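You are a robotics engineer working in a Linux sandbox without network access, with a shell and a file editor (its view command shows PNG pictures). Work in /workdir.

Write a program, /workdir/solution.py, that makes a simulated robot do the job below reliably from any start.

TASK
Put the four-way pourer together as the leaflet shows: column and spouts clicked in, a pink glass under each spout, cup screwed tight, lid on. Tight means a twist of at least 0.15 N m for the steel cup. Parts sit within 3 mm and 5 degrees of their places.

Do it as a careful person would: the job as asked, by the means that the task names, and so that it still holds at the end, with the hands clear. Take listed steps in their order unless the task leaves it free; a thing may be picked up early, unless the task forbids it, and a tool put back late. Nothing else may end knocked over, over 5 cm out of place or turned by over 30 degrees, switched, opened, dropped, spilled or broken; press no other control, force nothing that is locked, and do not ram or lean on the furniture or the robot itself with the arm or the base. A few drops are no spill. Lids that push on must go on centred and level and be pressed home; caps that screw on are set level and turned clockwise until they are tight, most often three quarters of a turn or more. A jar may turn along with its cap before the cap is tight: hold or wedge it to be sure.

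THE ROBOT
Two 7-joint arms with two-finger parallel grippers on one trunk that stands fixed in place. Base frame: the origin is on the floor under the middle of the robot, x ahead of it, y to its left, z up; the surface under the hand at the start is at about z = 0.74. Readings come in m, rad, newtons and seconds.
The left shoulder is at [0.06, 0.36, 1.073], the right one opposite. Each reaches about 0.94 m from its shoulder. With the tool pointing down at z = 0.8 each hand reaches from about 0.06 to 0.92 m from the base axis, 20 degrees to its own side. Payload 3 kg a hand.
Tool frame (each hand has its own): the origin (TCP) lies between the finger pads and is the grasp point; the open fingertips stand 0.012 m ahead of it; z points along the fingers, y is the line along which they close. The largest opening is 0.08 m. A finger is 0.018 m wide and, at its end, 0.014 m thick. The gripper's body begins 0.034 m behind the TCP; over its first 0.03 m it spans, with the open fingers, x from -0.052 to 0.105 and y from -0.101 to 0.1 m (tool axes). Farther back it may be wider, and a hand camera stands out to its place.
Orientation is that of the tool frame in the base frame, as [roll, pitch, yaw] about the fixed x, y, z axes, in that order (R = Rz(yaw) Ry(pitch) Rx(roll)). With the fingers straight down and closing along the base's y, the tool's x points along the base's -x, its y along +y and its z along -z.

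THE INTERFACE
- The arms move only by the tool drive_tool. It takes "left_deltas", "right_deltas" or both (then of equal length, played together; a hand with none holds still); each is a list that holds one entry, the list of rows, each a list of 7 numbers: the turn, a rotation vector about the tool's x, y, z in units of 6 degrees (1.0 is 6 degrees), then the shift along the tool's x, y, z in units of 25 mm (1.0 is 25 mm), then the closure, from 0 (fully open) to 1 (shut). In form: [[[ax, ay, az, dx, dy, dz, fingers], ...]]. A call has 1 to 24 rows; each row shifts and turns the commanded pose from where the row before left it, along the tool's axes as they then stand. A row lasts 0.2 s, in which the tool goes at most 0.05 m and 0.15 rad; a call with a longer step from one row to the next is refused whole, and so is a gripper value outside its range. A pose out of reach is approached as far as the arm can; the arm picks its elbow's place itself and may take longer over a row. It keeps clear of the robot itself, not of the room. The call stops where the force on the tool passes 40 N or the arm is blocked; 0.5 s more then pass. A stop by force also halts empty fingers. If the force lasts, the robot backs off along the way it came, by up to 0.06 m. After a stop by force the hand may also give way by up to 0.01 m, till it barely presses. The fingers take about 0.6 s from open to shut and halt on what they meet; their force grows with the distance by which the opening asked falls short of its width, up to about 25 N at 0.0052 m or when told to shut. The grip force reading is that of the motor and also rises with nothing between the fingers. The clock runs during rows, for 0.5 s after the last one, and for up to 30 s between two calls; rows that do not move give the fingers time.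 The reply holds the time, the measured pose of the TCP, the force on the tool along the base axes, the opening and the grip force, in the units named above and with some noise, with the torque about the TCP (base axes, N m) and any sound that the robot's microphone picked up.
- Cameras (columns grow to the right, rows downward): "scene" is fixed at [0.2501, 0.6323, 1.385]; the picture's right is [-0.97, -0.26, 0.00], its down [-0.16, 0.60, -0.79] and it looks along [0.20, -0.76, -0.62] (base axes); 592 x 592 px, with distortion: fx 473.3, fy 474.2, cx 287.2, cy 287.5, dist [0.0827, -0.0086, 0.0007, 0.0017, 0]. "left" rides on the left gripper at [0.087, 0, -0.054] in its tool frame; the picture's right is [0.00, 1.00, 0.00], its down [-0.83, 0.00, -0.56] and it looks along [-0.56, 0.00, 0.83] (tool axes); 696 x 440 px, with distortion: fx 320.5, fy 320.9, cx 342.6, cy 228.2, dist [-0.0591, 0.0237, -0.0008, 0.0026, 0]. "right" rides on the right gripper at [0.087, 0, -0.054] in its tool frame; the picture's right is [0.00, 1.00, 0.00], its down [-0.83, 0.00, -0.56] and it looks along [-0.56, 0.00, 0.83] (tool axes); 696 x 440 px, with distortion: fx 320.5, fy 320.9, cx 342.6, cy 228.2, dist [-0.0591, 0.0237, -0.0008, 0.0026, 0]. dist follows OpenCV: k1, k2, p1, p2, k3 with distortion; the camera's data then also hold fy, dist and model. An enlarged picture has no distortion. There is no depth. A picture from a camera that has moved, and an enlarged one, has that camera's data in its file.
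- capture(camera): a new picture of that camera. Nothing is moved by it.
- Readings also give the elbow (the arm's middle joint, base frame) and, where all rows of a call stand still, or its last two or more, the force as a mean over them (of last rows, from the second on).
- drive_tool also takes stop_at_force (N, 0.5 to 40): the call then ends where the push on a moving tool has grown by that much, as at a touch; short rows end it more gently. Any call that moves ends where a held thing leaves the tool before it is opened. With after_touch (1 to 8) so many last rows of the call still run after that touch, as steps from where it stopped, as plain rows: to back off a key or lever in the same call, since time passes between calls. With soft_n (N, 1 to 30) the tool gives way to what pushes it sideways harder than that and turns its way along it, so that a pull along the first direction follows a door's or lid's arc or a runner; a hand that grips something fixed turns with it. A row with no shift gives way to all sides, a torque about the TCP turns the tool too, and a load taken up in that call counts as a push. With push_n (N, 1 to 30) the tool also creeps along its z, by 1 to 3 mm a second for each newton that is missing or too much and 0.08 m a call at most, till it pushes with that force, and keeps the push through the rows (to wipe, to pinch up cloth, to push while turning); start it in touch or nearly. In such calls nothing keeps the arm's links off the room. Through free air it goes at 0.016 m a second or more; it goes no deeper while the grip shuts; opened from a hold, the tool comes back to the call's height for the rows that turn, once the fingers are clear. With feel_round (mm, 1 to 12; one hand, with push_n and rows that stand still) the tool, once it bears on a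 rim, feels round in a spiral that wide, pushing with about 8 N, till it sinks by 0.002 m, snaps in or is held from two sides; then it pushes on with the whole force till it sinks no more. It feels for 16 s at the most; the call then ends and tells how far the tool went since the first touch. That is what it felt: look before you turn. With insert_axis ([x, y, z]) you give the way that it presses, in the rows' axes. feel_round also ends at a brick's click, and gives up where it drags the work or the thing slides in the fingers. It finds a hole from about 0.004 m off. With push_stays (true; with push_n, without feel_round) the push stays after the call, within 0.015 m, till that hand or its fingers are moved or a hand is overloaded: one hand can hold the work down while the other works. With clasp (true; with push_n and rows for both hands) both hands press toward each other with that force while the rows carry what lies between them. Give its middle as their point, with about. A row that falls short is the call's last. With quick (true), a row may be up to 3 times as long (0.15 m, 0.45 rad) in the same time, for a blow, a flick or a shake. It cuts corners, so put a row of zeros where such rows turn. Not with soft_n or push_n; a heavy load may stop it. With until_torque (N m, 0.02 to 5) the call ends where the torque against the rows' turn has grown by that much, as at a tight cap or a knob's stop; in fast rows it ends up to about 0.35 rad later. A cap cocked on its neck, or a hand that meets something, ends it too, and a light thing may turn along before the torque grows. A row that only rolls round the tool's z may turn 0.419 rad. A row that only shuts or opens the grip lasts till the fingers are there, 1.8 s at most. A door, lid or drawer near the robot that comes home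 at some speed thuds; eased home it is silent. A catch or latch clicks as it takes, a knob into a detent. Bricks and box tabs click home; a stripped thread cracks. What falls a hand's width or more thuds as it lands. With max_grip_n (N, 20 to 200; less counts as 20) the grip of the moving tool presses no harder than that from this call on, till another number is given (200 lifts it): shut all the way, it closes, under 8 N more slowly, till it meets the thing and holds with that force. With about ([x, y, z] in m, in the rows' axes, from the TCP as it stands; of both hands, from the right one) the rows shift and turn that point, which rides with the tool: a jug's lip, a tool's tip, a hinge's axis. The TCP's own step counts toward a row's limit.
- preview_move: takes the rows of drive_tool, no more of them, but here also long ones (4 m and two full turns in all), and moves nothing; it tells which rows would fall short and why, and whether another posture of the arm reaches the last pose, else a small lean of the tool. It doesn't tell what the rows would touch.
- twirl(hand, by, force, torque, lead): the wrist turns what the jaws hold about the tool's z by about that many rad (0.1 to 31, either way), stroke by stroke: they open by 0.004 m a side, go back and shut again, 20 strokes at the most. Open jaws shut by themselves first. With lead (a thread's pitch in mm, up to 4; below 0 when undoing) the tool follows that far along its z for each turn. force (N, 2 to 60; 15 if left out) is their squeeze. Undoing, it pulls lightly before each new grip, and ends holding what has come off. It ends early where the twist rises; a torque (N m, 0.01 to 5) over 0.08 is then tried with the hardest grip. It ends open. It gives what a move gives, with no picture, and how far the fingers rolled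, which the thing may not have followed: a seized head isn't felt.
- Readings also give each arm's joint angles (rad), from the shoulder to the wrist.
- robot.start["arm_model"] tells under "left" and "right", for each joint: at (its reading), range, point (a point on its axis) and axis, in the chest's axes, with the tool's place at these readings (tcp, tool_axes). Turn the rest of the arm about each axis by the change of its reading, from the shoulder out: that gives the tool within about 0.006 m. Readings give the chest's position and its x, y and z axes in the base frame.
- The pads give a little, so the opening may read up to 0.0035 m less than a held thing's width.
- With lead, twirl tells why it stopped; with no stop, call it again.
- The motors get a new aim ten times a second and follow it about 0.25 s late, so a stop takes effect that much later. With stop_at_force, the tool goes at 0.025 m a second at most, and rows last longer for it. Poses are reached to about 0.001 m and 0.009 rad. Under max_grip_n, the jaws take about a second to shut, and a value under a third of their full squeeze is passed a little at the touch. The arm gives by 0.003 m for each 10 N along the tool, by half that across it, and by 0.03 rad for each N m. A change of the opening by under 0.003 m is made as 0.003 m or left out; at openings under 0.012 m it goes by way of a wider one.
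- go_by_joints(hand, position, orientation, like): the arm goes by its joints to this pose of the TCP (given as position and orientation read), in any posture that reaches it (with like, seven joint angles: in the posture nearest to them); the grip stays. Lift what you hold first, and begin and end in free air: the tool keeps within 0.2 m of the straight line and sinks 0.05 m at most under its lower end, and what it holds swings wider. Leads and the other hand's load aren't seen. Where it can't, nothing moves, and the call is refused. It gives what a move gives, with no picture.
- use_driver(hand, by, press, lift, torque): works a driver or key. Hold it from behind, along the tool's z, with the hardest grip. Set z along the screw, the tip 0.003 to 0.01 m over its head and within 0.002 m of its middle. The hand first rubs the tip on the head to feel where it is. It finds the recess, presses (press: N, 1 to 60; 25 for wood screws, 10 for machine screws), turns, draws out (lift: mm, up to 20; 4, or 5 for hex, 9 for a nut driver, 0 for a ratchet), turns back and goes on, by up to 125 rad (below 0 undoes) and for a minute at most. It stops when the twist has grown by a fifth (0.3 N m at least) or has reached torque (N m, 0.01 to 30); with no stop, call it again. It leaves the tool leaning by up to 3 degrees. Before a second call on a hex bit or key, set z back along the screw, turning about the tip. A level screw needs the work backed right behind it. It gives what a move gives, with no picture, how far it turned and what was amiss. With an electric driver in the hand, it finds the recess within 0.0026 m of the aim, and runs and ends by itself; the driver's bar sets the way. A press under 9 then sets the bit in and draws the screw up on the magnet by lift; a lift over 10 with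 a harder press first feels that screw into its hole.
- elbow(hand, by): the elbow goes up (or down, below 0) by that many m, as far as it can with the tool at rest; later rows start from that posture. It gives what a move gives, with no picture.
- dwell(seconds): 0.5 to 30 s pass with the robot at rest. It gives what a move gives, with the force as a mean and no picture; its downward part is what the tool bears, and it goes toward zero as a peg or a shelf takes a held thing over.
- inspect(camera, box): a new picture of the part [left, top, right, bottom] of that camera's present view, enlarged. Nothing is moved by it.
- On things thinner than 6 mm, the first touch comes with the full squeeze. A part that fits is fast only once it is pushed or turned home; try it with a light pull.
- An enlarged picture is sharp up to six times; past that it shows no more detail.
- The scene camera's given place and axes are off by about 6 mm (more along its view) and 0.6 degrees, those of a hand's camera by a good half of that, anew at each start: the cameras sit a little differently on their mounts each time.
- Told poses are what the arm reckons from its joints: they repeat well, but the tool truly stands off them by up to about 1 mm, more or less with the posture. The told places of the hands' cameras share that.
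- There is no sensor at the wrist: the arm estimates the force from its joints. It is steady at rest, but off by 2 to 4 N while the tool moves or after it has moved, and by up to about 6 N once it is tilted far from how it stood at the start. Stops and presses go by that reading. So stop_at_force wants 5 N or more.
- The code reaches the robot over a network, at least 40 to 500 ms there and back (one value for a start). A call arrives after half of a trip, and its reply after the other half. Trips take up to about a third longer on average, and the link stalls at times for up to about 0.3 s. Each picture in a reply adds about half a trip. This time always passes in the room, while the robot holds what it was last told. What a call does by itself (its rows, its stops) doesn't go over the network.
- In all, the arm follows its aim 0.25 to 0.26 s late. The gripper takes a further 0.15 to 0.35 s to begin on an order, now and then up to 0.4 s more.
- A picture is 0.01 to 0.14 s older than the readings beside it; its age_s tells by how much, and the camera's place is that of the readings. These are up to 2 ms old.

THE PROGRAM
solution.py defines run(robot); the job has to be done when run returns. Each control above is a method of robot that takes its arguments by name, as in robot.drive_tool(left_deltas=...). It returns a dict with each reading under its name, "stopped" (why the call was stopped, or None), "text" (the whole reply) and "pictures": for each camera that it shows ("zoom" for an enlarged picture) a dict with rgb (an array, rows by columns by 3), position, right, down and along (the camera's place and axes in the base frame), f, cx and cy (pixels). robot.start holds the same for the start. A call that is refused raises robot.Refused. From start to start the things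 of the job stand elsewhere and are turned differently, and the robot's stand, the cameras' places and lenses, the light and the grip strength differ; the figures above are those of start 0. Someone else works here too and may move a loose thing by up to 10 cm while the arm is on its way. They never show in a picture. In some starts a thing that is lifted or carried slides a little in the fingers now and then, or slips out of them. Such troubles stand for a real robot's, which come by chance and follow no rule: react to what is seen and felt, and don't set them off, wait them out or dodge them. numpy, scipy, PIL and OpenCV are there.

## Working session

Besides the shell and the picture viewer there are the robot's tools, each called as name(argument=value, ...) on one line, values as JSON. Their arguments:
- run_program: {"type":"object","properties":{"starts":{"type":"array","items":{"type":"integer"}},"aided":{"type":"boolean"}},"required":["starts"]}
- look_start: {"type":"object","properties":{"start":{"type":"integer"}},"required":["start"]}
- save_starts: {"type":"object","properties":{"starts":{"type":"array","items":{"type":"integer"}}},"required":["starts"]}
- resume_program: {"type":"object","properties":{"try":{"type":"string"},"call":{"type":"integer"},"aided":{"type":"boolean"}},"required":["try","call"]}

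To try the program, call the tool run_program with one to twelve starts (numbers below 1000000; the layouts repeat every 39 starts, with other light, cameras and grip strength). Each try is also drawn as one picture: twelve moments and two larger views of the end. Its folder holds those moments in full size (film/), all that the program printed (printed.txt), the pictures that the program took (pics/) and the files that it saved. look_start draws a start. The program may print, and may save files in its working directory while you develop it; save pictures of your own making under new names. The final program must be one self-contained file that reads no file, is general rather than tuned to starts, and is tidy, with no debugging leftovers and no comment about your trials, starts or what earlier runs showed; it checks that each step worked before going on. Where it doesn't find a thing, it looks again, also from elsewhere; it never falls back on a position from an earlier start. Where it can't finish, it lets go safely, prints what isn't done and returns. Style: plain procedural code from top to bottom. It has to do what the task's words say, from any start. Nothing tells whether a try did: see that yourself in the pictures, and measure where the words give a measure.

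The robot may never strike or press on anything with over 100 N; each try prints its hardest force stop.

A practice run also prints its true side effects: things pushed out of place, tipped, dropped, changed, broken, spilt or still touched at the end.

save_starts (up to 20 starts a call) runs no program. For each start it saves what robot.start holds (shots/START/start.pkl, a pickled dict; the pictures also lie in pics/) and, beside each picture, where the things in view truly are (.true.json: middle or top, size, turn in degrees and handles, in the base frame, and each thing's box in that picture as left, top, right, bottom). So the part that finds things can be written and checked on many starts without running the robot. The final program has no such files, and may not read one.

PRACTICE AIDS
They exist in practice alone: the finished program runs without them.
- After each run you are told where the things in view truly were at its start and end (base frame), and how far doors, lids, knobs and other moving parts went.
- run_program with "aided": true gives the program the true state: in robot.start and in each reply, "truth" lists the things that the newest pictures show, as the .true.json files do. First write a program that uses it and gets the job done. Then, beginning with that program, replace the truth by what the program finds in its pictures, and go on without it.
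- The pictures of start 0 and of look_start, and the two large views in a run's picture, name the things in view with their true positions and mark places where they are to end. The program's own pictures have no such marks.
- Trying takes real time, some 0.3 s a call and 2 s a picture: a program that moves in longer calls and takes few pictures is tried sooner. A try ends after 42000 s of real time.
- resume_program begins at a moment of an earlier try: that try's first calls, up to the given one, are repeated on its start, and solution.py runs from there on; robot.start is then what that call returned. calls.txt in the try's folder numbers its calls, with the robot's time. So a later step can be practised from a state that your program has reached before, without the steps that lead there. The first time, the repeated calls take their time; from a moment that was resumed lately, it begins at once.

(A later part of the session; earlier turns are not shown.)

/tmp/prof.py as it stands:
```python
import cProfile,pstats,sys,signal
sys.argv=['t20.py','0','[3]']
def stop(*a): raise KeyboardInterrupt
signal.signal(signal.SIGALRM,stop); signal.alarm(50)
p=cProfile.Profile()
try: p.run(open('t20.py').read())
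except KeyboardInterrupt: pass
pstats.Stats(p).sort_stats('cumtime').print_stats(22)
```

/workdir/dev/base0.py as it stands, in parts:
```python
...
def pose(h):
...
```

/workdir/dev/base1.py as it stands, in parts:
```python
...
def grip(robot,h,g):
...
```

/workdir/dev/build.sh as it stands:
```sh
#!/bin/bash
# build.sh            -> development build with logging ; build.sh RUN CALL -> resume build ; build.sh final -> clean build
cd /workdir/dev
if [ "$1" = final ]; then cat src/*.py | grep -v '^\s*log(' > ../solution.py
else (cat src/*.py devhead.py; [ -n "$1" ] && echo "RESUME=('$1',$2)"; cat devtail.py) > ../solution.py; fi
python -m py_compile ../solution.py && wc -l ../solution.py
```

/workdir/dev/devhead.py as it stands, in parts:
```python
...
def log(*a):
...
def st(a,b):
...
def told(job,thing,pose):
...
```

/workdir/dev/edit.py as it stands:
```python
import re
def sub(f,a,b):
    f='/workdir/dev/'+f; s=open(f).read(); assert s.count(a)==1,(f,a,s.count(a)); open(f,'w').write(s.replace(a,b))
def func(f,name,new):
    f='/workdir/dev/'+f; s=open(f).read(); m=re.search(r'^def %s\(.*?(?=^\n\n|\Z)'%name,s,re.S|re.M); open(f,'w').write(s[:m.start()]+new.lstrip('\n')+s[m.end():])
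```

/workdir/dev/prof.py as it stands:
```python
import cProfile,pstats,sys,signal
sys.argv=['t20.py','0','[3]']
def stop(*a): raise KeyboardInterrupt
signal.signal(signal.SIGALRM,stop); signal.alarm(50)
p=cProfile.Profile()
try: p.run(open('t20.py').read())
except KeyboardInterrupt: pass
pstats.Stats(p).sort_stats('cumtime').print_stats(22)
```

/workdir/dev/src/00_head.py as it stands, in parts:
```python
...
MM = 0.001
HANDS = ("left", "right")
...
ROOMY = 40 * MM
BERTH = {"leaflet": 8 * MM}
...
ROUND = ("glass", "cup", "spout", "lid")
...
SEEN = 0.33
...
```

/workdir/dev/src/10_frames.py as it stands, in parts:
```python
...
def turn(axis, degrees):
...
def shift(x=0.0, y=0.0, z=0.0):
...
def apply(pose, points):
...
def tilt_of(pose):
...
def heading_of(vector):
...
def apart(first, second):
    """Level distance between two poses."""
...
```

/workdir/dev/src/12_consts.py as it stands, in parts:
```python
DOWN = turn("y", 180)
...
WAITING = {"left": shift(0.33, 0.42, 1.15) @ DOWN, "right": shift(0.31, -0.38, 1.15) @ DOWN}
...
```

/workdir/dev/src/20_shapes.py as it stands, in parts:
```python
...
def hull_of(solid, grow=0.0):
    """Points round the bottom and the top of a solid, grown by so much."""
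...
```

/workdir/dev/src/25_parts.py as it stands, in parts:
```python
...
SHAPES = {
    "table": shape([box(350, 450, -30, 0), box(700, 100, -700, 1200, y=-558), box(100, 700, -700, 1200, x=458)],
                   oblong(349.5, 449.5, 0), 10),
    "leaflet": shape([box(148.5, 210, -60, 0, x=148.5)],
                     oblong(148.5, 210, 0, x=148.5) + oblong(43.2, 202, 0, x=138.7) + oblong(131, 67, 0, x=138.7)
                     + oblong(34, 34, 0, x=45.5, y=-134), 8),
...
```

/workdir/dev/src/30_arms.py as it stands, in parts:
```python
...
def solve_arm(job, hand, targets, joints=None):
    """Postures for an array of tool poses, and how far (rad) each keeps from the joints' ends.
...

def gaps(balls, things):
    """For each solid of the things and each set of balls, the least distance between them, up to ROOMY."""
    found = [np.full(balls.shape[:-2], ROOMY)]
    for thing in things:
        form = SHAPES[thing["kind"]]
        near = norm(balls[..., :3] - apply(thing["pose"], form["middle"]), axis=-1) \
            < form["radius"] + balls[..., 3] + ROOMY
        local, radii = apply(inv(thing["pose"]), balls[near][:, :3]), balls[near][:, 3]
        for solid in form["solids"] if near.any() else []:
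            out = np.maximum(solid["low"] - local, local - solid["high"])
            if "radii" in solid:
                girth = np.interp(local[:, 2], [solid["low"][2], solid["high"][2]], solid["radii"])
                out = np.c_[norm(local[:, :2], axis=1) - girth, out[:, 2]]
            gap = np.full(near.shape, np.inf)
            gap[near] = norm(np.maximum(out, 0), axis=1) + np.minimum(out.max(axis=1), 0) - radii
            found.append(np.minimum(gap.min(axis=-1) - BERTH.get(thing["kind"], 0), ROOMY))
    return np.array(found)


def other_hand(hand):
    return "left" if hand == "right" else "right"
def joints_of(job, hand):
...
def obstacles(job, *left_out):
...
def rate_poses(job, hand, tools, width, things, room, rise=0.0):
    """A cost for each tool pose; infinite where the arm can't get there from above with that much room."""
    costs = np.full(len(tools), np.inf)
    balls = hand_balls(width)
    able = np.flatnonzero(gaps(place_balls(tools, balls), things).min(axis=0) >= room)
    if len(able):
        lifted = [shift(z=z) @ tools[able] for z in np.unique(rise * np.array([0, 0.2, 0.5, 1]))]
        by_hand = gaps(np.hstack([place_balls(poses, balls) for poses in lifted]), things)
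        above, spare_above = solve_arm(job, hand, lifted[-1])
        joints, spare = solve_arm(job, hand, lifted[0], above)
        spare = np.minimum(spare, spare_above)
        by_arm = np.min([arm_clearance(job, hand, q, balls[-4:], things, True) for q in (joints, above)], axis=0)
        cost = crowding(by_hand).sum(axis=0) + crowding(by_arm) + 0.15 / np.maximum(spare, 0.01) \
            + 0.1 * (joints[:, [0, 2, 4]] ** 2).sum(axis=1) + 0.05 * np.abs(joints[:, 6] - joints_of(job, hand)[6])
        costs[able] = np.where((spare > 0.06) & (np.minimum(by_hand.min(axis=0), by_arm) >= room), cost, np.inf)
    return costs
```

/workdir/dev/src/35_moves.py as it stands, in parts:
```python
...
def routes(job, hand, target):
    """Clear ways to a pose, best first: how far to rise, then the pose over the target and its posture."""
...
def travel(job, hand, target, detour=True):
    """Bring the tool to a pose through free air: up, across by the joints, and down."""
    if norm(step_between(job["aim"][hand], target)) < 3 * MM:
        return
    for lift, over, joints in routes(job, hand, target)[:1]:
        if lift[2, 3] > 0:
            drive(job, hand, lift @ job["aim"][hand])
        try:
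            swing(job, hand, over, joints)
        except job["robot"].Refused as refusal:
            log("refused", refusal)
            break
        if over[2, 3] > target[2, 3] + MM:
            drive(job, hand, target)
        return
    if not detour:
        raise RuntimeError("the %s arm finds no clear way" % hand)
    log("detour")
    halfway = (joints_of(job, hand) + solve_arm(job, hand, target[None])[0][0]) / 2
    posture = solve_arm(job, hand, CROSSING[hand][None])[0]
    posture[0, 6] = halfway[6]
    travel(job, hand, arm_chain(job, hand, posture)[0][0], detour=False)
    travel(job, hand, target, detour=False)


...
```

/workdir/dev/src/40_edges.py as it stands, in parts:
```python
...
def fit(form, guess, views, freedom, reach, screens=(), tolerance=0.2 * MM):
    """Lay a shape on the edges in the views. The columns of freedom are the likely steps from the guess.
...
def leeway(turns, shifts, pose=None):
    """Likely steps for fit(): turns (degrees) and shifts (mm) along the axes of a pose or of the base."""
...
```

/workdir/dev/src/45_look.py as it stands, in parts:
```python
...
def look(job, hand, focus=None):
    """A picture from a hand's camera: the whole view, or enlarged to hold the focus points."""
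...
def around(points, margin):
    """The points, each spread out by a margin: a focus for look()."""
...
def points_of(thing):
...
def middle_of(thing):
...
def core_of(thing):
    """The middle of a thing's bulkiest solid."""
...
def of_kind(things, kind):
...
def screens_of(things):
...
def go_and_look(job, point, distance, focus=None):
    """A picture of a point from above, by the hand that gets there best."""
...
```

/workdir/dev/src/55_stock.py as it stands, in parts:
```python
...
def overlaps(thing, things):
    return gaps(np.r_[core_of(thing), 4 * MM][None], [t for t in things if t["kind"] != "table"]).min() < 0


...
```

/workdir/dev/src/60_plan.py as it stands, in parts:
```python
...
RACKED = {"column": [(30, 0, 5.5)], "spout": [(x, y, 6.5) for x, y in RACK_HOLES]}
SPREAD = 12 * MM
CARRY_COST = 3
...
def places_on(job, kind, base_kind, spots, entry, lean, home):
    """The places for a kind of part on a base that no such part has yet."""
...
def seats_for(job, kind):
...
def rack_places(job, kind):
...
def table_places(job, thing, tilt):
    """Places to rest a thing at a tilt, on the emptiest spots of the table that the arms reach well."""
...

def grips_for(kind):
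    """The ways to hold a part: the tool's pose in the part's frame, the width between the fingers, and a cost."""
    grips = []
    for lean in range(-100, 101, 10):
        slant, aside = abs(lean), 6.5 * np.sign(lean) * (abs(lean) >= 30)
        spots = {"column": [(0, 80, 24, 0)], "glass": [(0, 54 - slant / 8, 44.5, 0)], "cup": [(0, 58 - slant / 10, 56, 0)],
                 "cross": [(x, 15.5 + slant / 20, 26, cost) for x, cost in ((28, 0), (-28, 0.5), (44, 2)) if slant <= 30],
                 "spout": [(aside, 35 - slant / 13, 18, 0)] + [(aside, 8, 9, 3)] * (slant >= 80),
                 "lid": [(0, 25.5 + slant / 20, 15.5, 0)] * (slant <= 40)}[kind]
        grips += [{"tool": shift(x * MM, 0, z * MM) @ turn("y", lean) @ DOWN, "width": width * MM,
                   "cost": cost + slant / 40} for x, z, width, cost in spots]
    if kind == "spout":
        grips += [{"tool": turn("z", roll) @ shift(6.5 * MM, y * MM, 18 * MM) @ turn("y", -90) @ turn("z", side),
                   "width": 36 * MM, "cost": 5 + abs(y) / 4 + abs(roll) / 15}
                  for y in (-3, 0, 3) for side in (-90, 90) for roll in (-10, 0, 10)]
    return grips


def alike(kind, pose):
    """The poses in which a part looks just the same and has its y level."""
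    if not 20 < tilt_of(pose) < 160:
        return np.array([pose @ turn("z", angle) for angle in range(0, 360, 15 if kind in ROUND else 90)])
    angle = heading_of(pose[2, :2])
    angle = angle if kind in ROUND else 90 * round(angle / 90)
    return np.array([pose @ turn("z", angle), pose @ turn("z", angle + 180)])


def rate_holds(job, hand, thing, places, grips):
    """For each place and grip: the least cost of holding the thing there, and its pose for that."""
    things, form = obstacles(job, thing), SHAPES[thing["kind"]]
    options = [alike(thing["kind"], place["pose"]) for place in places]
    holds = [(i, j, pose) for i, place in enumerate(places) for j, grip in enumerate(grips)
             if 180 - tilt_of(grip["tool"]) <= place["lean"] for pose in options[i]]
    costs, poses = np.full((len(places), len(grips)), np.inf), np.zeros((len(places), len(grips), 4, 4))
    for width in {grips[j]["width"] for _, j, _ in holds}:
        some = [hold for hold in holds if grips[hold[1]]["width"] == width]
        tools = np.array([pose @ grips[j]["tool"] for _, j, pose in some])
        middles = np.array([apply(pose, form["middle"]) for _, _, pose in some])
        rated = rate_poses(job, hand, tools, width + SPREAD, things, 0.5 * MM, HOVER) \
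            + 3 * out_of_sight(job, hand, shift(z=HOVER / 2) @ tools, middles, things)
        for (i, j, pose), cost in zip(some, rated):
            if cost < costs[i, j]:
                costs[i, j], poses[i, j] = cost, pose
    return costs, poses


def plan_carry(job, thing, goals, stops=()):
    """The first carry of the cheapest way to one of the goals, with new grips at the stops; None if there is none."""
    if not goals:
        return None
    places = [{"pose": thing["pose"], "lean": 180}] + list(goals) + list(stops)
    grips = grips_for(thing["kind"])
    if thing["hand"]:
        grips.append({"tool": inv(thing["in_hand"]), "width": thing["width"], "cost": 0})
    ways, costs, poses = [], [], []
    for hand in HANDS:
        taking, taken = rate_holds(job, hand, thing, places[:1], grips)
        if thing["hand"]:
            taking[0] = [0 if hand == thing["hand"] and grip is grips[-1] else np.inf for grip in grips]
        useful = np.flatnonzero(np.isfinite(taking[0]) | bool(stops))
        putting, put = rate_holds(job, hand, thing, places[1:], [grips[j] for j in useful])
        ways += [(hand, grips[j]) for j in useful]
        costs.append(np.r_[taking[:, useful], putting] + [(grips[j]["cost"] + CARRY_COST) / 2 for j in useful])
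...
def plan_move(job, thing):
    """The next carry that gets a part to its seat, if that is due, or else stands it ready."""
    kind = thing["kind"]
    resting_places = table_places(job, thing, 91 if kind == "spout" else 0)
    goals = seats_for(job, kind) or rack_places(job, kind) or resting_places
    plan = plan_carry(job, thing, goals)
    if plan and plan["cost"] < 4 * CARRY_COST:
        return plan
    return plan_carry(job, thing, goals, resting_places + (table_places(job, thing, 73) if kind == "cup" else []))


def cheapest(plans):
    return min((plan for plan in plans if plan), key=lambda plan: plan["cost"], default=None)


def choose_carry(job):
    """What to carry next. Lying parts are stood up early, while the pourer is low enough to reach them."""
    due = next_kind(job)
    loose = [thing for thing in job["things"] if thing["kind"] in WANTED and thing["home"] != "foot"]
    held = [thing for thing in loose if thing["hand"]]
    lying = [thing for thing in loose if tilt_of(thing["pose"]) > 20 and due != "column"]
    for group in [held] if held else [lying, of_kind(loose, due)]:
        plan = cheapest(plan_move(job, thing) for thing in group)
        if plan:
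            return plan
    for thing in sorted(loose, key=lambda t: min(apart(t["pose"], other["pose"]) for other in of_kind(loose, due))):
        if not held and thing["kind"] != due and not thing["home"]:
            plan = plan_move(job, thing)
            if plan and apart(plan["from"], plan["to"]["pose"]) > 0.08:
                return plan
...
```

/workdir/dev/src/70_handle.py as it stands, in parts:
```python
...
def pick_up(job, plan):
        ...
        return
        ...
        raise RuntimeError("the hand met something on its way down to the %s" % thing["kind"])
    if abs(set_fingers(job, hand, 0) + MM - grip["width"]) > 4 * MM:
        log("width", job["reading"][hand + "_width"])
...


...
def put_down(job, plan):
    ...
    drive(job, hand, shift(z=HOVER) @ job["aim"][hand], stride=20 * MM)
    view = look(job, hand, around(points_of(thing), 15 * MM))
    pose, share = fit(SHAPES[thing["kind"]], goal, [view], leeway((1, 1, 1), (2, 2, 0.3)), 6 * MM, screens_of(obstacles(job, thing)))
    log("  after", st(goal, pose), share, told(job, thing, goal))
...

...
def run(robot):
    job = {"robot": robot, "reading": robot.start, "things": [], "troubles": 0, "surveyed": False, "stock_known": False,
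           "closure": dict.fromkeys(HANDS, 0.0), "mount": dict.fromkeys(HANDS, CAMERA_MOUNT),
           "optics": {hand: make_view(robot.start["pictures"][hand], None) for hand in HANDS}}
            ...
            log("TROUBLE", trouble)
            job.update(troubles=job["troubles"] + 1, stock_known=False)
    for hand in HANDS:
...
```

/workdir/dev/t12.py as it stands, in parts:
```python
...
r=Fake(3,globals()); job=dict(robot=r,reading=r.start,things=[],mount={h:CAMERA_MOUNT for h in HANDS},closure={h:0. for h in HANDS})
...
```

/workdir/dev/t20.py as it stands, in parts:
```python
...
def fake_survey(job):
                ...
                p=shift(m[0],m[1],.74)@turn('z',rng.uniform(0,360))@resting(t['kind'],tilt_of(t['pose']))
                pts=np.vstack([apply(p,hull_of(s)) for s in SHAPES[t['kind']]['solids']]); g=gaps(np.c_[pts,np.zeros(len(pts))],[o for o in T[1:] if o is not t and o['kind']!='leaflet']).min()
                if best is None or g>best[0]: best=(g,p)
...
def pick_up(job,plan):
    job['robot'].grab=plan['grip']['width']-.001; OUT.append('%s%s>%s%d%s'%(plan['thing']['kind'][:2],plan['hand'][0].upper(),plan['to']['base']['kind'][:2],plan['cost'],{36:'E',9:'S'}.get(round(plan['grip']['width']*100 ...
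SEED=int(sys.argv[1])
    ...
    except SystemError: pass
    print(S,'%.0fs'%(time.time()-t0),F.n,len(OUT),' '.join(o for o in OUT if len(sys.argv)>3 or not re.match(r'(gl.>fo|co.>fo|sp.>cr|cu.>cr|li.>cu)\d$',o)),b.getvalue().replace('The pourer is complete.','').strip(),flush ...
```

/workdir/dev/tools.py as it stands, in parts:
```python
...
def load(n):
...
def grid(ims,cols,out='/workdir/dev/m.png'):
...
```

```bash
cd /workdir/dev && export OMP_NUM_THREADS=1; python - <<'E'
from edit import *
func('src/30_arms.py','gaps','''
def gaps(balls, things):
    """For each solid of the things and each set of balls, the least distance between them, up to ROOMY."""
    balls = np.ascontiguousarray(np.moveaxis(balls, -1, 0), np.float32)
    low, high = (balls[:3] - balls[3]).min(axis=2).T, (balls[:3] + balls[3]).max(axis=2).T
    found = [np.full(len(low), ROOMY)]
    for thing in things:
        form, middle, back = SHAPES[thing["kind"]], middle_of(thing), np.float32(inv(thing["pose"]))
        near = norm(np.clip(middle, low, high) - middle, axis=1) < form["radius"] + ROOMY
        x, y, z = np.tensordot(back[:3, :3], balls[:3, near], 1) + back[:3, 3, None, None]
        for solid in form["solids"] if near.any() else []:
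            ends = np.float32([solid["low"], solid["high"]]).T
            out = [np.maximum(first - at, at - last) for at, (first, last) in zip((x, y, z), ends)]
            if "radii" in solid:
                out[:2] = [np.sqrt(x * x + y * y) - np.interp(z, ends[2], solid["radii"])]
            gap = (np.sqrt(sum(np.maximum(part, 0) ** 2 for part in out)) - balls[3, near]).min(axis=1)
            found.append(found[0].copy())
            found[-1][near] = np.minimum(gap - BERTH.get(thing["kind"], 0), ROOMY)
    return np.array(found)
''')
sub('src/55_stock.py','gaps(np.r_[core_of(thing), 4 * MM][None],','gaps(np.r_[core_of(thing), 4 * MM][None, None],')
sub('t20.py','gaps(np.c_[pts,np.zeros(len(pts))],','gaps(np.c_[pts,np.zeros(len(pts))][None],')
sub('src/60_plan.py','for lean in range(-100, 101, 10):','for lean in np.unique(np.outer([-1, 1], [0, 10, 20, 30, 45, 60, 75, 90, 105])):')
sub('src/60_plan.py','range(0, 360, 15 if kind in ROUND else 90)','np.arange(0, 360, 22.5 if kind in ROUND else 90)')
sub('src/60_plan.py','''    holds = [(i, j, pose) for i, place in enumerate(places) for j, grip in enumerate(grips)
             if 180 - tilt_of(grip["tool"]) <= place["lean"] for pose in options[i]]
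''','''    holds = [(i, j, pose) for i, place in enumerate(places) for j, grip in enumerate(grips)
             if 180 - tilt_of(grip["tool"]) <= place["lean"] for pose in options[i] if pose[2] @ grip["tool"][:, 2] < -0.4]
''')
sub('src/60_plan.py','''    resting_places = table_places''','''    if not thing["hand"] and not any(np.isfinite(rate_holds(job, hand, thing, [dict(thing, lean=180)],
                                                            grips_for(kind))[0]).any() for hand in HANDS):
        return None
    resting_places = table_places''')
sub('src/60_plan.py','plan["cost"] < 4 * CARRY_COST','plan["cost"] < (18 if kind == "spout" else 10)')
sub('src/60_plan.py','''def cheapest(plans):
    return min((plan for plan in plans if plan), key=lambda plan: plan["cost"], default=None)


''','')
sub('src/60_plan.py','''    for group in [held] if held else [lying, of_kind(loose, due)]:
        plan = cheapest(plan_move(job, thing) for thing in group)
''','''    for thing in held or sorted(lying, key=lambda t: apart(t["pose"], job["things"][3]["pose"])) + of_kind(loose, due):
        plan = plan_move(job, thing)
''')
E
timeout 500 python t20.py 0 "[3,0]" v; python prof.py | cut -c1-130 | tail -21 | head -14
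```

```text
Traceback (most recent call last):
  File "/workdir/dev/t20.py", line 36, in <module>
    with contextlib.redirect_stdout(b): run(F)
                                        ~~~^^^
  File "/workdir/dev/src/70_handle.py", line 134, in run
    plan = choose_carry(job)
  File "/workdir/dev/src/60_plan.py", line 156, in choose_carry
    plan = plan_move(job, thing)
  File "/workdir/dev/src/60_plan.py", line 138, in plan_move
    if not thing["hand"] and not any(np.isfinite(rate_holds(job, hand, thing, [dict(thing, lean=180)],
                                 ~~~^^^^^^^^^^^^^^^^^^^^^^^^^^^^^^^^^^^^^^^^^^^^^^^^^^^^^^^^^^^^^^^^^^
  File "/workdir/dev/src/60_plan.py", line 139, in <genexpr>
    grips_for(kind))[0]).any() for hand in HANDS):
    ~~~~~~~~~^^^^^^
  File "/workdir/dev/src/60_plan.py", line 64, in grips_for
    "spout": [(aside, 35 - slant / 13, 18, 0)] + [(aside, 8, 9, 3)] * (slant >= 80),
                                                 ~~~~~~~~~~~~~~~~~~~^~~~~~~~~~~~~~~
TypeError: can't multiply sequence by non-int of type 'numpy.bool'
Traceback (most recent call last):
  File "/workdir/dev/prof.py", line 6, in <module>
    try: p.run(open('t20.py').read())
         ~~~~~^^^^^^^^^^^^^^^^^^^^^^^
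  File "<string>", line 36, in <module>
  File "/workdir/dev/src/70_handle.py", line 134, in run
    plan = choose_carry(job)
  File "/workdir/dev/src/60_plan.py", line 156, in choose_carry
    plan = plan_move(job, thing)
  File "/workdir/dev/src/60_plan.py", line 138, in plan_move
    if not thing["hand"] and not any(np.isfinite(rate_holds(job, hand, thing, [dict(thing, lean=180)],
                                 ~~~^^^^^^^^^^^^^^^^^^^^^^^^^^^^^^^^^^^^^^^^^^^^^^^^^^^^^^^^^^^^^^^^^^
  File "/workdir/dev/src/60_plan.py", line 139, in <genexpr>
    grips_for(kind))[0]).any() for hand in HANDS):
    ~~~~~~~~~^^^^^^
  File "/workdir/dev/src/60_plan.py", line 64, in grips_for
    "spout": [(aside, 35 - slant / 13, 18, 0)] + [(aside, 8, 9, 3)] * (slant >= 80),
                                                 ~~~~~~~~~~~~~~~~~~~^~~~~~~~~~~~~~~
TypeError: can't multiply sequence by non-int of type 'numpy.bool'
```

```bash
cd /workdir/dev && export OMP_NUM_THREADS=1; python - <<'E'
from edit import *
sub('src/60_plan.py','90, 105])):','90, 105])).tolist():')
E
(timeout 400 python t20.py 0 "[3,7]" v 2>&1 | tail -5 & timeout 400 python t20.py 0 "[0,5]" v 2>&1 | tail -5; wait)
```

```text
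3 51s 193 14 coR>fo3 cuR>ta6 glR>fo4 glR>fo4 glL>fo4 spL>ta28 spL>ra15 spL>ta27 spL>ra15 spL>ta31 spL>ra16 glL>fo4 spR>ta30 spL>ra15 Trouble: the left arm finds no clear way
7 34s 314 21 coR>fo3 spR>ta26 spL>ra15 cuR>ta5 spR>ta26 spL>ra15 spL>ta27 spL>ra16 spL>ra16 glL>fo4 glR>fo4 glR>fo4 glR>fo5 crL>co7 cuR>ta7 cuR>cr3 spR>cr9 spR>cr9 spR>cr9 spL>cr8 liR>cu5 
0 40s 285 19 coR>fo3 cuR>ta11 cuR>ta4 glL>fo4 spL>ta28S spR>ra15 spL>ta25 spL>ra15 spL>ta29S spR>ra15 glL>fo4 glR>fo4 glR>fo5 crL>co6 cuR>cr3 spL>cr8 spR>cr9 spR>cr8 liR>ta4 Trouble: there is no way to carry the spout
5 47s 316 21 coL>fo3 spL>ta30E cuR>ta10 cuR>ta4 spL>ra14 spL>ra14 spL>ta25 spL>ra15 spL>ta31 spL>ra15 glL>fo4 glL>fo4 glR>fo4 glR>fo5 crL>co6 cuL>cr3 spR>cr9 spR>cr9 spL>cr9 spL>cr9 liR>cu5 
```

```bash
cd /workdir/dev && export OMP_NUM_THREADS=1; cat >> tools.py <<'E'
def jobs(d):
    f=open(d+'/jobs.pkl','rb'); out=[]
    while True:
        try: out.append(pickle.load(f))
        except EOFError: break
    import types
    for n,j in out: j['robot']=types.SimpleNamespace(start=j['start'],Refused=KeyError,truth=None)
    return out
def top(job,extra=(),scale=600):
    im=np.full((int(.95*scale),int(1.15*scale),3),255,np.uint8); px=lambda p:np.int32(np.c_[(.5-p[:,1])*scale,(1.1-p[:,0])*scale])
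    col={'table':(225,220,200),'leaflet':(200,200,255),'rack':(200,150,80),'foot':(70,70,70),'glass':(255,130,180),'spare':(170,200,200),'cross':(220,0,0),'lid':(220,0,0),'cup':(120,140,170),'spout':(0,0,0),'column':(0,120,0)}
    for t in job['things']:
        for s in SHAPES[t['kind']]['solids'][:1 if t['kind']=='table' else 9]: cv2.fillConvexPoly(im,cv2.convexHull(px(apply(t['pose'],hull_of(s)))),col[t['kind']])
    for p in extra: cv2.circle(im,tuple(map(int,px(np.array([p]))[0])),3,(0,160,255),-1)
    return im
E
cat > t21.py <<'E'
exec(open('tools.py').read()); exec(open('devhead.py').read())
J=jobs('/tmp/f0/start3'); job=J[4][1]; sp=of_kind(job['things'],'spout')[0]
P=table_places(job,sp,91); G=grips_for('spout'); L=np.array([round(180-tilt_of(g['tool'])) for g in G])
for h in HANDS:
    c,_=rate_holds(job,h,sp,P,G); r,_=rate_holds(job,h,sp,rack_places(job,'spout'),G)
    for l in (20,30,45,60,75): print(h,l,c[:,L==l].reshape(6,-1).min(1),r[:,L==l].min(1))
a=top(job,[p['pose'][:3,3] for p in P])
job=jobs('/tmp/f0/start0')[-2][1]; b=top(job)
grid([a,b],2)
for t in of_kind(job['things'],'spout'):
    if not t['home']: print(apply(inv(job['things'][2]['pose']),middle_of(t))*1000,heading_of(t['pose'][:,2]))
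E
python t21.py; tail -8 /tmp/f0/start3/log.txt | cut -c1-150
```

```text
left 20 [inf inf inf inf inf inf] [4.87 4.83 4.86 4.91]
left 30 [inf inf inf inf inf inf] [8.22 8.18 8.18 8.2 ]
left 45 [ inf 8.34  inf  inf  inf  inf] [inf inf inf inf]
left 60 [ inf 4.97  inf  inf  inf  inf] [inf inf inf inf]
left 75 [ inf 3.53  inf  inf  inf  inf] [inf inf inf inf]
right 20 [inf inf inf inf inf inf] [4.77 4.77 4.75 4.74]
right 30 [inf inf inf inf inf inf] [8.17 8.18 8.17 8.18]
right 45 [3.97 5.41  inf  inf 3.7   inf] [inf inf inf inf]
right 60 [3.95 4.9  4.7  4.35 4.49 8.52] [inf inf inf inf]
right 75 [3.32 3.58 3.78 3.66 3.49  inf] [inf inf inf inf]
[ 23.   100.     9.19] -164.29500307244777
[0 0]   inhand [ 0.  0.  0. -0.  0.  0.] 0.9 
[0 0]   down [-0. -0. -0.  0.  0. -2.] [0.0, 0.0, 0.0]
[0 0]   after [0. 0. 0. 0. 0. 0.] 0.9 
[0 0] --- cpu 50
[0 0] PICK spout left 15.95 lean 30 tilt 61 0.018 [ 0.33 -0.38  0.75] to rack
[0 0] detour
[0 0] TROUBLE the left arm finds no clear way
[0 0] --- cpu 51
```

View /workdir/dev/m.png

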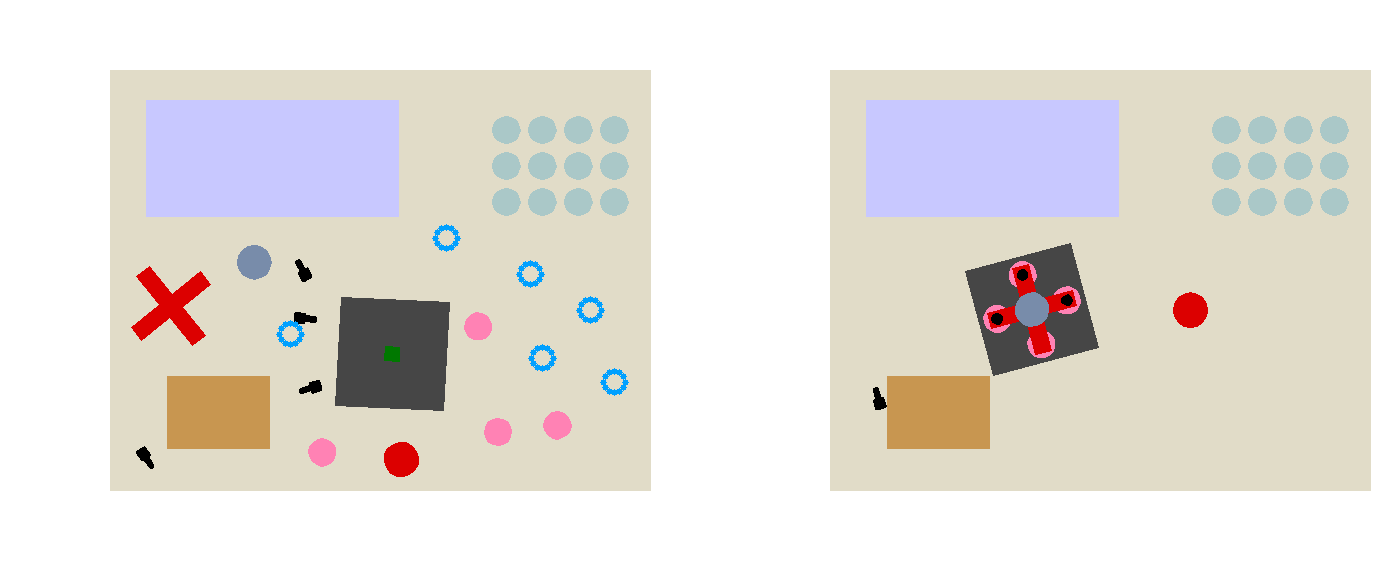

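```bash
cd /workdir/dev && export OMP_NUM_THREADS=1; python - <<'E'
from edit import *
func('src/60_plan.py','grips_for','''
def grips_for(kind):
    """The ways to hold a part: the tool's pose in the part's frame, the width between the fingers, and a cost."""
    grips = []
    for lean in np.unique(np.outer([-1, 1], [0, 10, 20, 30, 45, 60, 75, 90, 105])).tolist():
        slant = abs(lean)
        spots = {"column": [(0, 80, 0)], "glass": [(0, 54 - slant / 8, 0)], "cup": [(0, 58 - slant / 10, 0)],
                 "cross": [(x, 15.5 + slant / 20, cost) for x, cost in ((28, 0), (-28, 0.5), (44, 2)) if slant <= 30],
                 "spout": [(6.5 * np.sign(lean) * (slant >= 30), 35 - slant / 13, 0)],
                 "lid": [(0, 25.5 + slant / 20, 0)] * (slant <= 45)}[kind]
        grips += [{"tool": shift(x * MM, 0, z * MM) @ turn("y", lean) @ DOWN, "width": GIRTH[kind] * MM,
                   "doubt": 4 * MM, "cost": cost + slant / 40} for x, z, cost in spots]
    return grips


def rough_grips(thing):
    """Grips from straight above that close any way round, to fetch a part that lies tight against something."""
    grips, points = [], points_of(thing)
    for heading in range(0, 360, 5):
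        for aside in (-5, -2.5, 0, 2.5, 5):
            tool = shift(*core_of(thing)) @ turn("z", heading) @ DOWN @ shift(aside * MM, 0, -6.5 * MM)
            local = apply(inv(tool), points)
            span = local[np.abs(local[:, 0]) < 13 * MM, 1]
            grips.append({"tool": inv(thing["pose"]) @ tool @ shift(y=(span.min() + span.max()) / 2),
                          "width": 4 * MM * round(np.ptp(span) / MM / 4), "doubt": np.ptp(span) - 6 * MM,
                          "cost": abs(aside) / 2})
    return grips
''')
func('src/60_plan.py','plan_move','''
def can_take(job, thing, grips):
    return any(np.isfinite(rate_holds(job, hand, thing, [dict(thing, lean=180)], grips)[0]).any() for hand in HANDS)


def plan_move(job, thing):
    """The next carry that gets a part to its seat, if that is due, or else stands it ready."""
    kind, grips = thing["kind"], grips_for(thing["kind"])
    if not thing["hand"] and not can_take(job, thing, grips):
        return plan_carry(job, thing, rough_grips(thing), table_places(job, thing, 91)) if kind == "spout" else None
    stops = table_places(job, thing, 91 if kind == "spout" else 0)
    goals = seats_for(job, kind) or rack_places(job, kind, RACK_DROP) or stops
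    plan = plan_carry(job, thing, grips, goals)
    if plan and plan["cost"] < (16 if kind == "spout" else 10):
        return plan
    return plan_carry(job, thing, grips, goals, stops + (table_places(job, thing, 73) if kind == "cup" else []))
''')
func('src/60_plan.py','rack_places','''
def rack_places(job, kind, above=0):
    return places_on(job, kind, "rack", [(x, y, z + above) for x, y, z in RACKED.get(kind, [])], 19 - above, 180, "rack")
''')
sub('src/60_plan.py','SPREAD =','''RACK_DROP = 6
GIRTH = {"column": 24, "glass": 44.5, "cross": 26, "cup": 56, "spout": 18, "lid": 15.5}
SPREAD =''')
sub('src/60_plan.py','def plan_carry(job, thing, goals, stops=()):','def plan_carry(job, thing, grips, goals, stops=()):')
sub('src/60_plan.py','''    grips = grips_for(thing["kind"])
    if thing["hand"]:
        grips.append({"tool": inv(thing["in_hand"]), "width": thing["width"], "cost": 0})
''','''    if thing["hand"]:
        grips = grips + [{"tool": inv(thing["in_hand"]), "width": thing["width"], "cost": 0}]
''')
sub('src/70_handle.py','- grip["width"]) > 4 * MM:','- grip["width"]) > grip["doubt"]:')
sub('src/30_arms.py','''        costs[able] = np.where((spare > 0.06) & (np.minimum(by_hand.min(axis=0), by_arm) >= room), cost, np.inf)
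''','''        costs[able] = np.where((spare > 0.06) & (by_hand.min(axis=0) >= room) & (by_arm >= 10 * MM), cost, np.inf)
    for tried in job["ill_tried"][hand]:
        costs += 3 * ((norm(tools[:, :3, :3] - tried[:3, :3], axis=(1, 2)) < 0.7)
                      & (norm(tools[:, :2, 3] - tried[:2, 3], axis=1) < 0.03))
''')
sub('src/35_moves.py','''    for lift, over, joints in routes(job, hand, target)[:1]:''','''    if detour:
        job["bound_for"] = hand, target
    for lift, over, joints in routes(job, hand, target)[:1]:''')
sub('src/70_handle.py','''           "closure":''','''           "ill_tried": {hand: [] for hand in HANDS}, "bound_for": ("left", WAITING["left"]),
           "closure":''')
sub('src/70_handle.py','''            job.update(troubles''','''            job["ill_tried"][job["bound_for"][0]].append(job["bound_for"][1])
            job.update(troubles''')
sub('t20.py',"{36:'E',9:'S'}.get(round(plan['grip']['width']*1000),'')","'R'*int(plan['grip']['doubt']!=.004)")
sub('t20.py',r"r'(gl.>fo|co.>fo|sp.>cr|cu.>cr|li.>cu)\d$'",r"r'((gl.>fo|co.>fo|sp.>cr|cu.>cr|li.>cu|cr.>co|cu.>ta)\d|sp.>ra(\d|1[0-3])|sp.>ta(1\d|2[0-5]))$'")
E
(timeout 560 python t20.py 0 "range(0,20)" > /tmp/a.txt 2>&1 & timeout 560 python t20.py 0 "range(20,39)" > /tmp/b.txt 2>&1; wait); cat /tmp/a.txt /tmp/b.txt
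```

```text
0 29s 332 22 cuR>ta11 spR>ta9R spL>ta13R spL>ta8R 
1 21s 286 19  
2 27s 285 19 spL>ta8R spL>ta7R 
3 28s 292 19 spL>ta8R spR>ta7R spL>ra15 
4 16s 283 19  
5 19s 287 19 spR>ta8R 
6 16s 293 19 spL>ra14 
7 18s 287 19  
8 11s 169 12 spR>ta13R Trouble: the left arm finds no clear way
9 19s 298 20 spL>ta10R 
10 22s 299 20 spL>ra16 spR>ta8R 
11 22s 319 21 spL>ta8R 
12 23s 317 21 spR>ta8R 
13 21s 325 21 spL>ta9R cuR>ta12 
14 18s 290 19 spR>ta10R 
15 17s 284 19 spR>ra14 
16 23s 301 20 spR>ta8R 
17 16s 270 18  
18 16s 274 18  
19 24s 313 21 cuL>ta10 spR>ta8R spR>ta33 spR>ra14 
20 21s 307 20 spR>ra14 spR>ta13R spR>ta10R spL>ra14 cuR>ta16 
21 22s 313 21 spL>ra14 cuR>ta11 spR>ta9R 
22 17s 279 18 spR>ra17 
23 15s 275 18 spL>ra14 spR>ra21 
24 19s 300 20 spL>ta7R 
25 21s 207 14 spL>ta9R spL>ta8R liR>ta4 Trouble: there is no way to carry the cup
26 19s 305 20 spL>ta8R 
27 13s 199 13 spL>ta15R Trouble: there is no way to carry the cup
28 21s 303 20 spL>ra18 spR>ta10R 
29 23s 301 20 cuR>ta13 spR>ta8R 
30 18s 269 18 spR>ra16 spR>ta9R 
31 21s 319 21 spR>ta8R 
32 10s 122 9 spR>ta13R spL>ta7R Trouble: the right arm finds no clear way
33 18s 292 19 spR>ta11R spR>ta8R 
34 17s 292 19 spR>ta10R 
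35 27s 302 20 cuR>ta11 spL>ta7R spR>ra15 
36 20s 318 21 spR>ta10R 
37 20s 301 20 cuR>ta12 
38 16s 273 18 spL>ta11R 
```

```bash
cd /workdir/dev && export OMP_NUM_THREADS=1; python - <<'E'
from edit import *
func('src/55_stock.py','examine','''
def examine(job, thing, hand=None):
    """Look closely at a likely thing, settle which way it lies, and tell whether it is there."""
    form, core = SHAPES[thing["kind"]], core_of(thing)
    focus = around(core, form["radius"] + 20 * MM)
    view = look(job, hand, focus) if hand else go_and_look(job, core, 0.3, focus)
    spins = range(0, 360, 20) if 20 < tilt_of(thing["pose"]) < 160 else [0]
    fits = [fit(form, shift(*core) @ turn("z", spin) @ shift(*-core) @ thing["pose"], [view],
                leeway((0, 0, 6), (4, 4, 0)), 14 * MM, screens_of(obstacles(job, thing)), 0.3 * MM) for spin in spins]
    log("examine", thing["kind"], core, st(thing["pose"], max(fits, key=lambda found: found[1])[0]), np.sort([f[1] for f in fits])[::-1][:5], told(job, thing, max(fits, key=lambda found: found[1])[0]))
    thing["pose"], share = max(fits, key=lambda found: found[1])
    return share > SEEN
''')
sub('src/70_handle.py','''    view = look(job, hand, around(points_of(thing), 15 * MM))
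''','''    if not place["home"]:
        if not examine(job, thing, hand):
            raise RuntimeError("the %s didn't stay where it was put" % thing["kind"])
        return
    view = look(job, hand, around(points_of(thing), 15 * MM))
''')
E
./build.sh; cat > t21.py <<'E'
exec(open('tools.py').read()); exec(open('devhead.py').read())
ims=[]
for s in eval(sys.argv[2]):
    job=jobs('/tmp/f%s/start%d'%(sys.argv[1],s))[-1][1]; ims.append(top(job,[job['bound_for'][1][:3,3]],330))
    h,T=job['bound_for']; print(s,h,joints_of(job,h),solve_arm(job,h,T[None]),T[:3,3],T[:3,2])
grid(ims,4)
E
python t21.py 0 "[8,32,25,27]"; for s in 8 32; do tail -5 /tmp/f0/start$s/log.txt | cut -c1-120; done
```

```text
1431 ../solution.py
8 left [ 0.19 -0.41  0.18  2.42  0.08  1.13 -1.21] (array([[ 0.99,  1.03,  0.43,  1.28, -0.95,  0.5 , -2.3 ]]), array([0.66])) [ 0.28 -0.43  0.85] [ 0.25 -0.43 -0.87]
32 right [ 0.13 -0.46  0.15  2.45  0.07  1.14 -0.33] (array([[ 1.13,  1.08,  0.44,  1.16, -0.98,  1.64, -0.62]]), array([0.54])) [0.29 0.27 0.82] [ 0.52 -0.5  -0.69]
25 right [ 0.08  0.46 -0.06  2.2  -0.15  0.32  0.57] (array([[ 0.09,  0.56, -0.07,  2.18, -0.16,  0.25,  0.58]]), array([0.82])) [ 0.64 -0.34  0.78] [ 0.16 -0.07 -0.98]
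27 left [ 0.4   0.55  0.26  1.71 -0.17  0.91  0.64] (array([[ 0.34,  0.51,  0.24,  1.81, -0.16,  0.84,  0.57]]), array([1.19])) [0.61 0.01 0.91] [ 0.  0. -1.]
[0 0] --- cpu 183
[0 0] PICK glass left 5.185 lean 30 tilt 30 0.044 [ 0.28 -0.43  0.77] to foot
[0 0] detour
[0 0] TROUBLE the left arm finds no clear way
[0 0] --- cpu 184
[0 0] --- cpu 237
[0 0] PICK spout right 13.118 lean 45 tilt 46 0.018 [0.29 0.27 0.75] to rack
[0 0] detour
[0 0] TROUBLE the right arm finds no clear way
[0 0] --- cpu 238
```

View /workdir/dev/m.png

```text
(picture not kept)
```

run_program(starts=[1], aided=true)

```text
start 1: the program ran to its end; ended at 760 s after 394 calls; force stops 0; side effects: pourer column is still touched; picture: runs/012_start1/film.png
truly, at the start (base frame, m): pourer foot middle [0.628, -0.13, 0.761], turned -106.0 degrees; red cross piece middle [0.793, 0.116, 0.746], turned -90.0 degrees; pink shot glass middle [0.622, -0.361, 0.772], turned 80.0 degrees; pink shot glass middle [0.831, -0.093, 0.772], turned 127.0 degrees; pink shot glass middle [0.726, -0.463, 0.772], turned 94.0 degrees; pink shot glass middle [0.706, -0.336, 0.772], turned -51.0 degrees; red lid middle [0.587, -0.508, 0.754], turned 16.0 degrees; square column middle [0.643, 0.136, 0.801], turned -90.0 degrees; spout middle [0.695, 0.189, 0.749], turned 68.0 degrees; spout middle [0.777, -0.011, 0.749], turned -12.0 degrees; spout middle [0.603, 0.282, 0.749], turned 81.0 degrees; spout middle [0.803, 0.256, 0.749], turned -17.0 degrees; steel cup middle [0.862, -0.34, 0.768], turned 178.0 degrees
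truly, at the end (base frame, m): pourer foot middle [0.628, -0.13, 0.761], turned -106.0 degrees; red cross piece middle [0.793, 0.116, 0.746], turned -90.0 degrees; pink shot glass middle [0.622, -0.361, 0.772], turned 80.0 degrees; pink shot glass middle [0.831, -0.093, 0.772], turned 127.0 degrees; pink shot glass middle [0.726, -0.463, 0.772], turned 94.0 degrees; pink shot glass middle [0.706, -0.336, 0.772], turned -51.0 degrees; red lid middle [0.587, -0.508, 0.754], turned 16.0 degrees; square column middle [0.332, 0.421, 1.125], turned 0.0 degrees; spout middle [0.695, 0.189, 0.749], turned 68.0 degrees; spout middle [0.777, -0.011, 0.749], turned -12.0 degrees; spout middle [0.603, 0.282, 0.749], turned 81.0 degrees; spout middle [0.803, 0.256, 0.749], turned -17.0 degrees; steel cup middle [0.862, -0.34, 0.768], turned 178.0 degrees
Trouble: the column doesn't go into its place
Trouble: the left arm fell short of its aim
Trouble: not found: spout
Trouble: not found: spout
Trouble: not found: spout
Trouble: not found: glass, spout
Trouble: no camera gets a view of the spot at 1.15, -0.43
Trouble: not found: spout
Trouble: not found: spout
Not done: the column and all after it.
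```

```bash
cd /workdir/runs/012_start1 && grep -v "> inspect\| cal " log.txt | cut -c1-210 | head -62
```

```text
[0 0] --- cpu 0
[10 14] search table 0 [106, 75, 66]
[10 14] search leaflet -60 [86, 63, 59]
[10 14] search rack 0 [103, 81, 83]
[10 14] search foot 0 [93]
[20 29] mount right [ 0.01 -0.01  0.07] [-0.04 -4.08 -2.52] 0.145 0.284
[31 49] mount left [ 0.35 -0.06 -0.4 ] [-2.06  3.86 -1.19] 0.137 0.276
[47 75] search foot 0 [131]
[47 75] foot [ 0.    0.    0.04 -0.12  0.28  0.  ]
[47 75] nest column 0.632
[50 78] examine column [0.64 0.14 0.8 ] [ 0.    0.   -0.11 -0.56 -0.17  0.  ] [0.86] ERR [-0.3 -0.   1.1] tilt 0/0
[50 78] nest column 0.481
[50 78] nest spout 0.049
[50 78] nest spout 0.134
[50 78] nest spout 0.092
[50 78] nest spout 0.077
[50 78] search cross 0 [128]
[53 81] examine cross [0.79 0.12 0.75] [ 0.    0.   -0.1  -0.28 -0.11  0.  ] [0.83] ERR [-0.1 -0.1  0.7] tilt 0/0
[53 81] search lid 0 [140, 55, 50, 50, 61, 60, 57]
[56 86] examine lid [ 0.59 -0.51  0.74] [ 0.    0.   -0.98  0.59 -0.51  0.  ] [0.89] ERR [ 0.  -0.   0.5] tilt 0/0
[56 86] search glass 0 [131, 125, 123, 118, 127, 125, 116, 130, 123, 120, 124, 117, 116, 118, 117, 75, 68, 52, 76, 51, 47, 36, 38, 32, 42]
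[56 86] pink [ 29.8   28.35  28.06  27.39  -0.7   -1.76  -2.02  -5.65  -5.91  -6.6   -7.16  -7.54  -9.66 -11.71 -12.41 -13.78]
[56 86] search cup 73 [119]
[59 91] examine cup [ 0.88 -0.34  0.77] [ 0.    0.    0.62 -0.26 -0.11  0.  ] [0.63 0.63 0.21 0.21 0.2 ] ERR [-0.9  0.5  0.4] tilt 73/73
[59 91] search spout 91 [116, 105, 81, 69, 49, 55, 56, 46]
[62 99] examine spout [0.6  0.28 0.75] [-0.   -0.   -0.77 -0.2   0.05  0.  ] [0.73 0.73 0.72 0.43 0.42] ERR [ 0.3 -0.   0.9] tilt 91/91
[64 103] examine spout [ 0.78 -0.    0.75] [ 0.   -0.   -0.69  0.28  0.1   0.  ] [0.63 0.63 0.62 0.42 0.42] ERR [-0.1 -0.   0.9] tilt 91/91
[66 106] examine spout [0.7  0.19 0.75] [  0.     0.   -89.57 -20.55  33.17   0.  ] [0.65 0.65 0.43 0.42 0.42] ERR [0.2 0.2 0.9] tilt 91/91
[68 108] examine spout [0.8  0.25 0.75] [ -0.     0.   -94.88  30.11  24.75   0.  ] [0.66 0.66 0.42 0.42 0.42] ERR [ 0.7 -0.7  0.9] tilt 91/91
[68 108] PICK column left 3.49 lean 0 tilt 0 0.024 [0.64 0.14 0.8 ] to foot
[71 112]     refit column [0.   0.   0.   0.4  0.31 0.  ] 0.712 [0.   0.   0.   0.4  0.32 0.  ] 0.712
[71 112]   seen column [0.   0.   0.   0.4  0.31 0.  ] 0.712 ERR [0.1 0.3 1.1] tilt 0/0
[76 118]   lifted 0.024 32.8
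[76 118] --- cpu 13
[76 118]  PUT column foot 3.281 tilt 0 [ 0.63 -0.13  0.76]
[81 122]     refit column [-0.13  0.04 -0.    0.11  0.2  -0.23] 0.756 [-0.11  0.03 -0.    0.09  0.09 -0.34] 0.759
[81 122]   inhand [-0.   -0.14  0.    0.22  0.06  0.23] 0.756 ERR [ 0.1 -0.6  0.7] tilt 0/0
[81 122]     refit foot [ 0.    0.    0.14  0.48 -0.57 -0.65] 0.791 [ 0.    0.    0.14  0.48 -0.57 -0.65] 0.791
[81 122]   seen foot [ 0.    0.    0.14  0.48 -0.57 -0.65] 0.791 ERR [ 0.6 -0.8 -0.2] tilt 0/0
[83 125]    > drive_tool stopped in row 4 (left hand): the force on the tool changed by as much as was asked; the commanded pose now lies on the row's line, as far along as the tool got
[83 125]   down [-0.24  0.07 -0.01  0.25 -0.09 18.7 ] [0.2, 0.5, -2.0]
[84 143]    > drive_tool the left tool went since the first touch: [-0.0014, 0.0007, -0.0003]
[84 143]   pressed [-0.58 -0.75  1.59  0.31  0.15  1.21] False
[84 143] TROUBLE the column doesn't go into its place
[84 143] --- cpu 13
[85 146] TROUBLE the left arm fell short of its aim
[85 146] --- cpu 13
[99 173] search foot 0 [117]
[99 173] foot [ 0.    0.   -0.23 -1.21  0.4   0.  ]
[99 173] nest column 0.197
[99 173] nest column 0.202
[99 173] nest spout 0.074
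[99 173] nest spout 0.081
[99 173] nest spout 0.089
[99 173] nest spout 0.117
[99 173] search cross 0 [133]
[101 176] examine cross [0.79 0.12 0.75] [ 0.    0.    0.03 -0.29  0.12  0.  ] [0.82] ERR [-0.5 -0.   0.7] tilt 0/0
[101 176] search lid 0 [135, 49, 57, 54, 55, 53, 46]
[103 180] examine lid [ 0.59 -0.51  0.74] [ 0.    0.   -1.14  0.21 -1.01  0.  ] [0.89] ERR [-0.5 -0.3  0.5] tilt 0/0
[103 180] search glass 0 [130, 123, 125, 124, 125, 122, 126, 131, 124, 118, 120, 126, 119, 118, 128, 122, 72, 52, 51, 33, 35, 47, 44, 33, 36, 34, 47]
[103 180] pink [ 30.66  29.31  22.44  22.08   5.22   2.92  -1.46  -2.72  -2.83  -4.3   -4.81  -5.15  -6.48  -7.65  -7.9  -10.04]
[103 180] search cup 73 [97]
```

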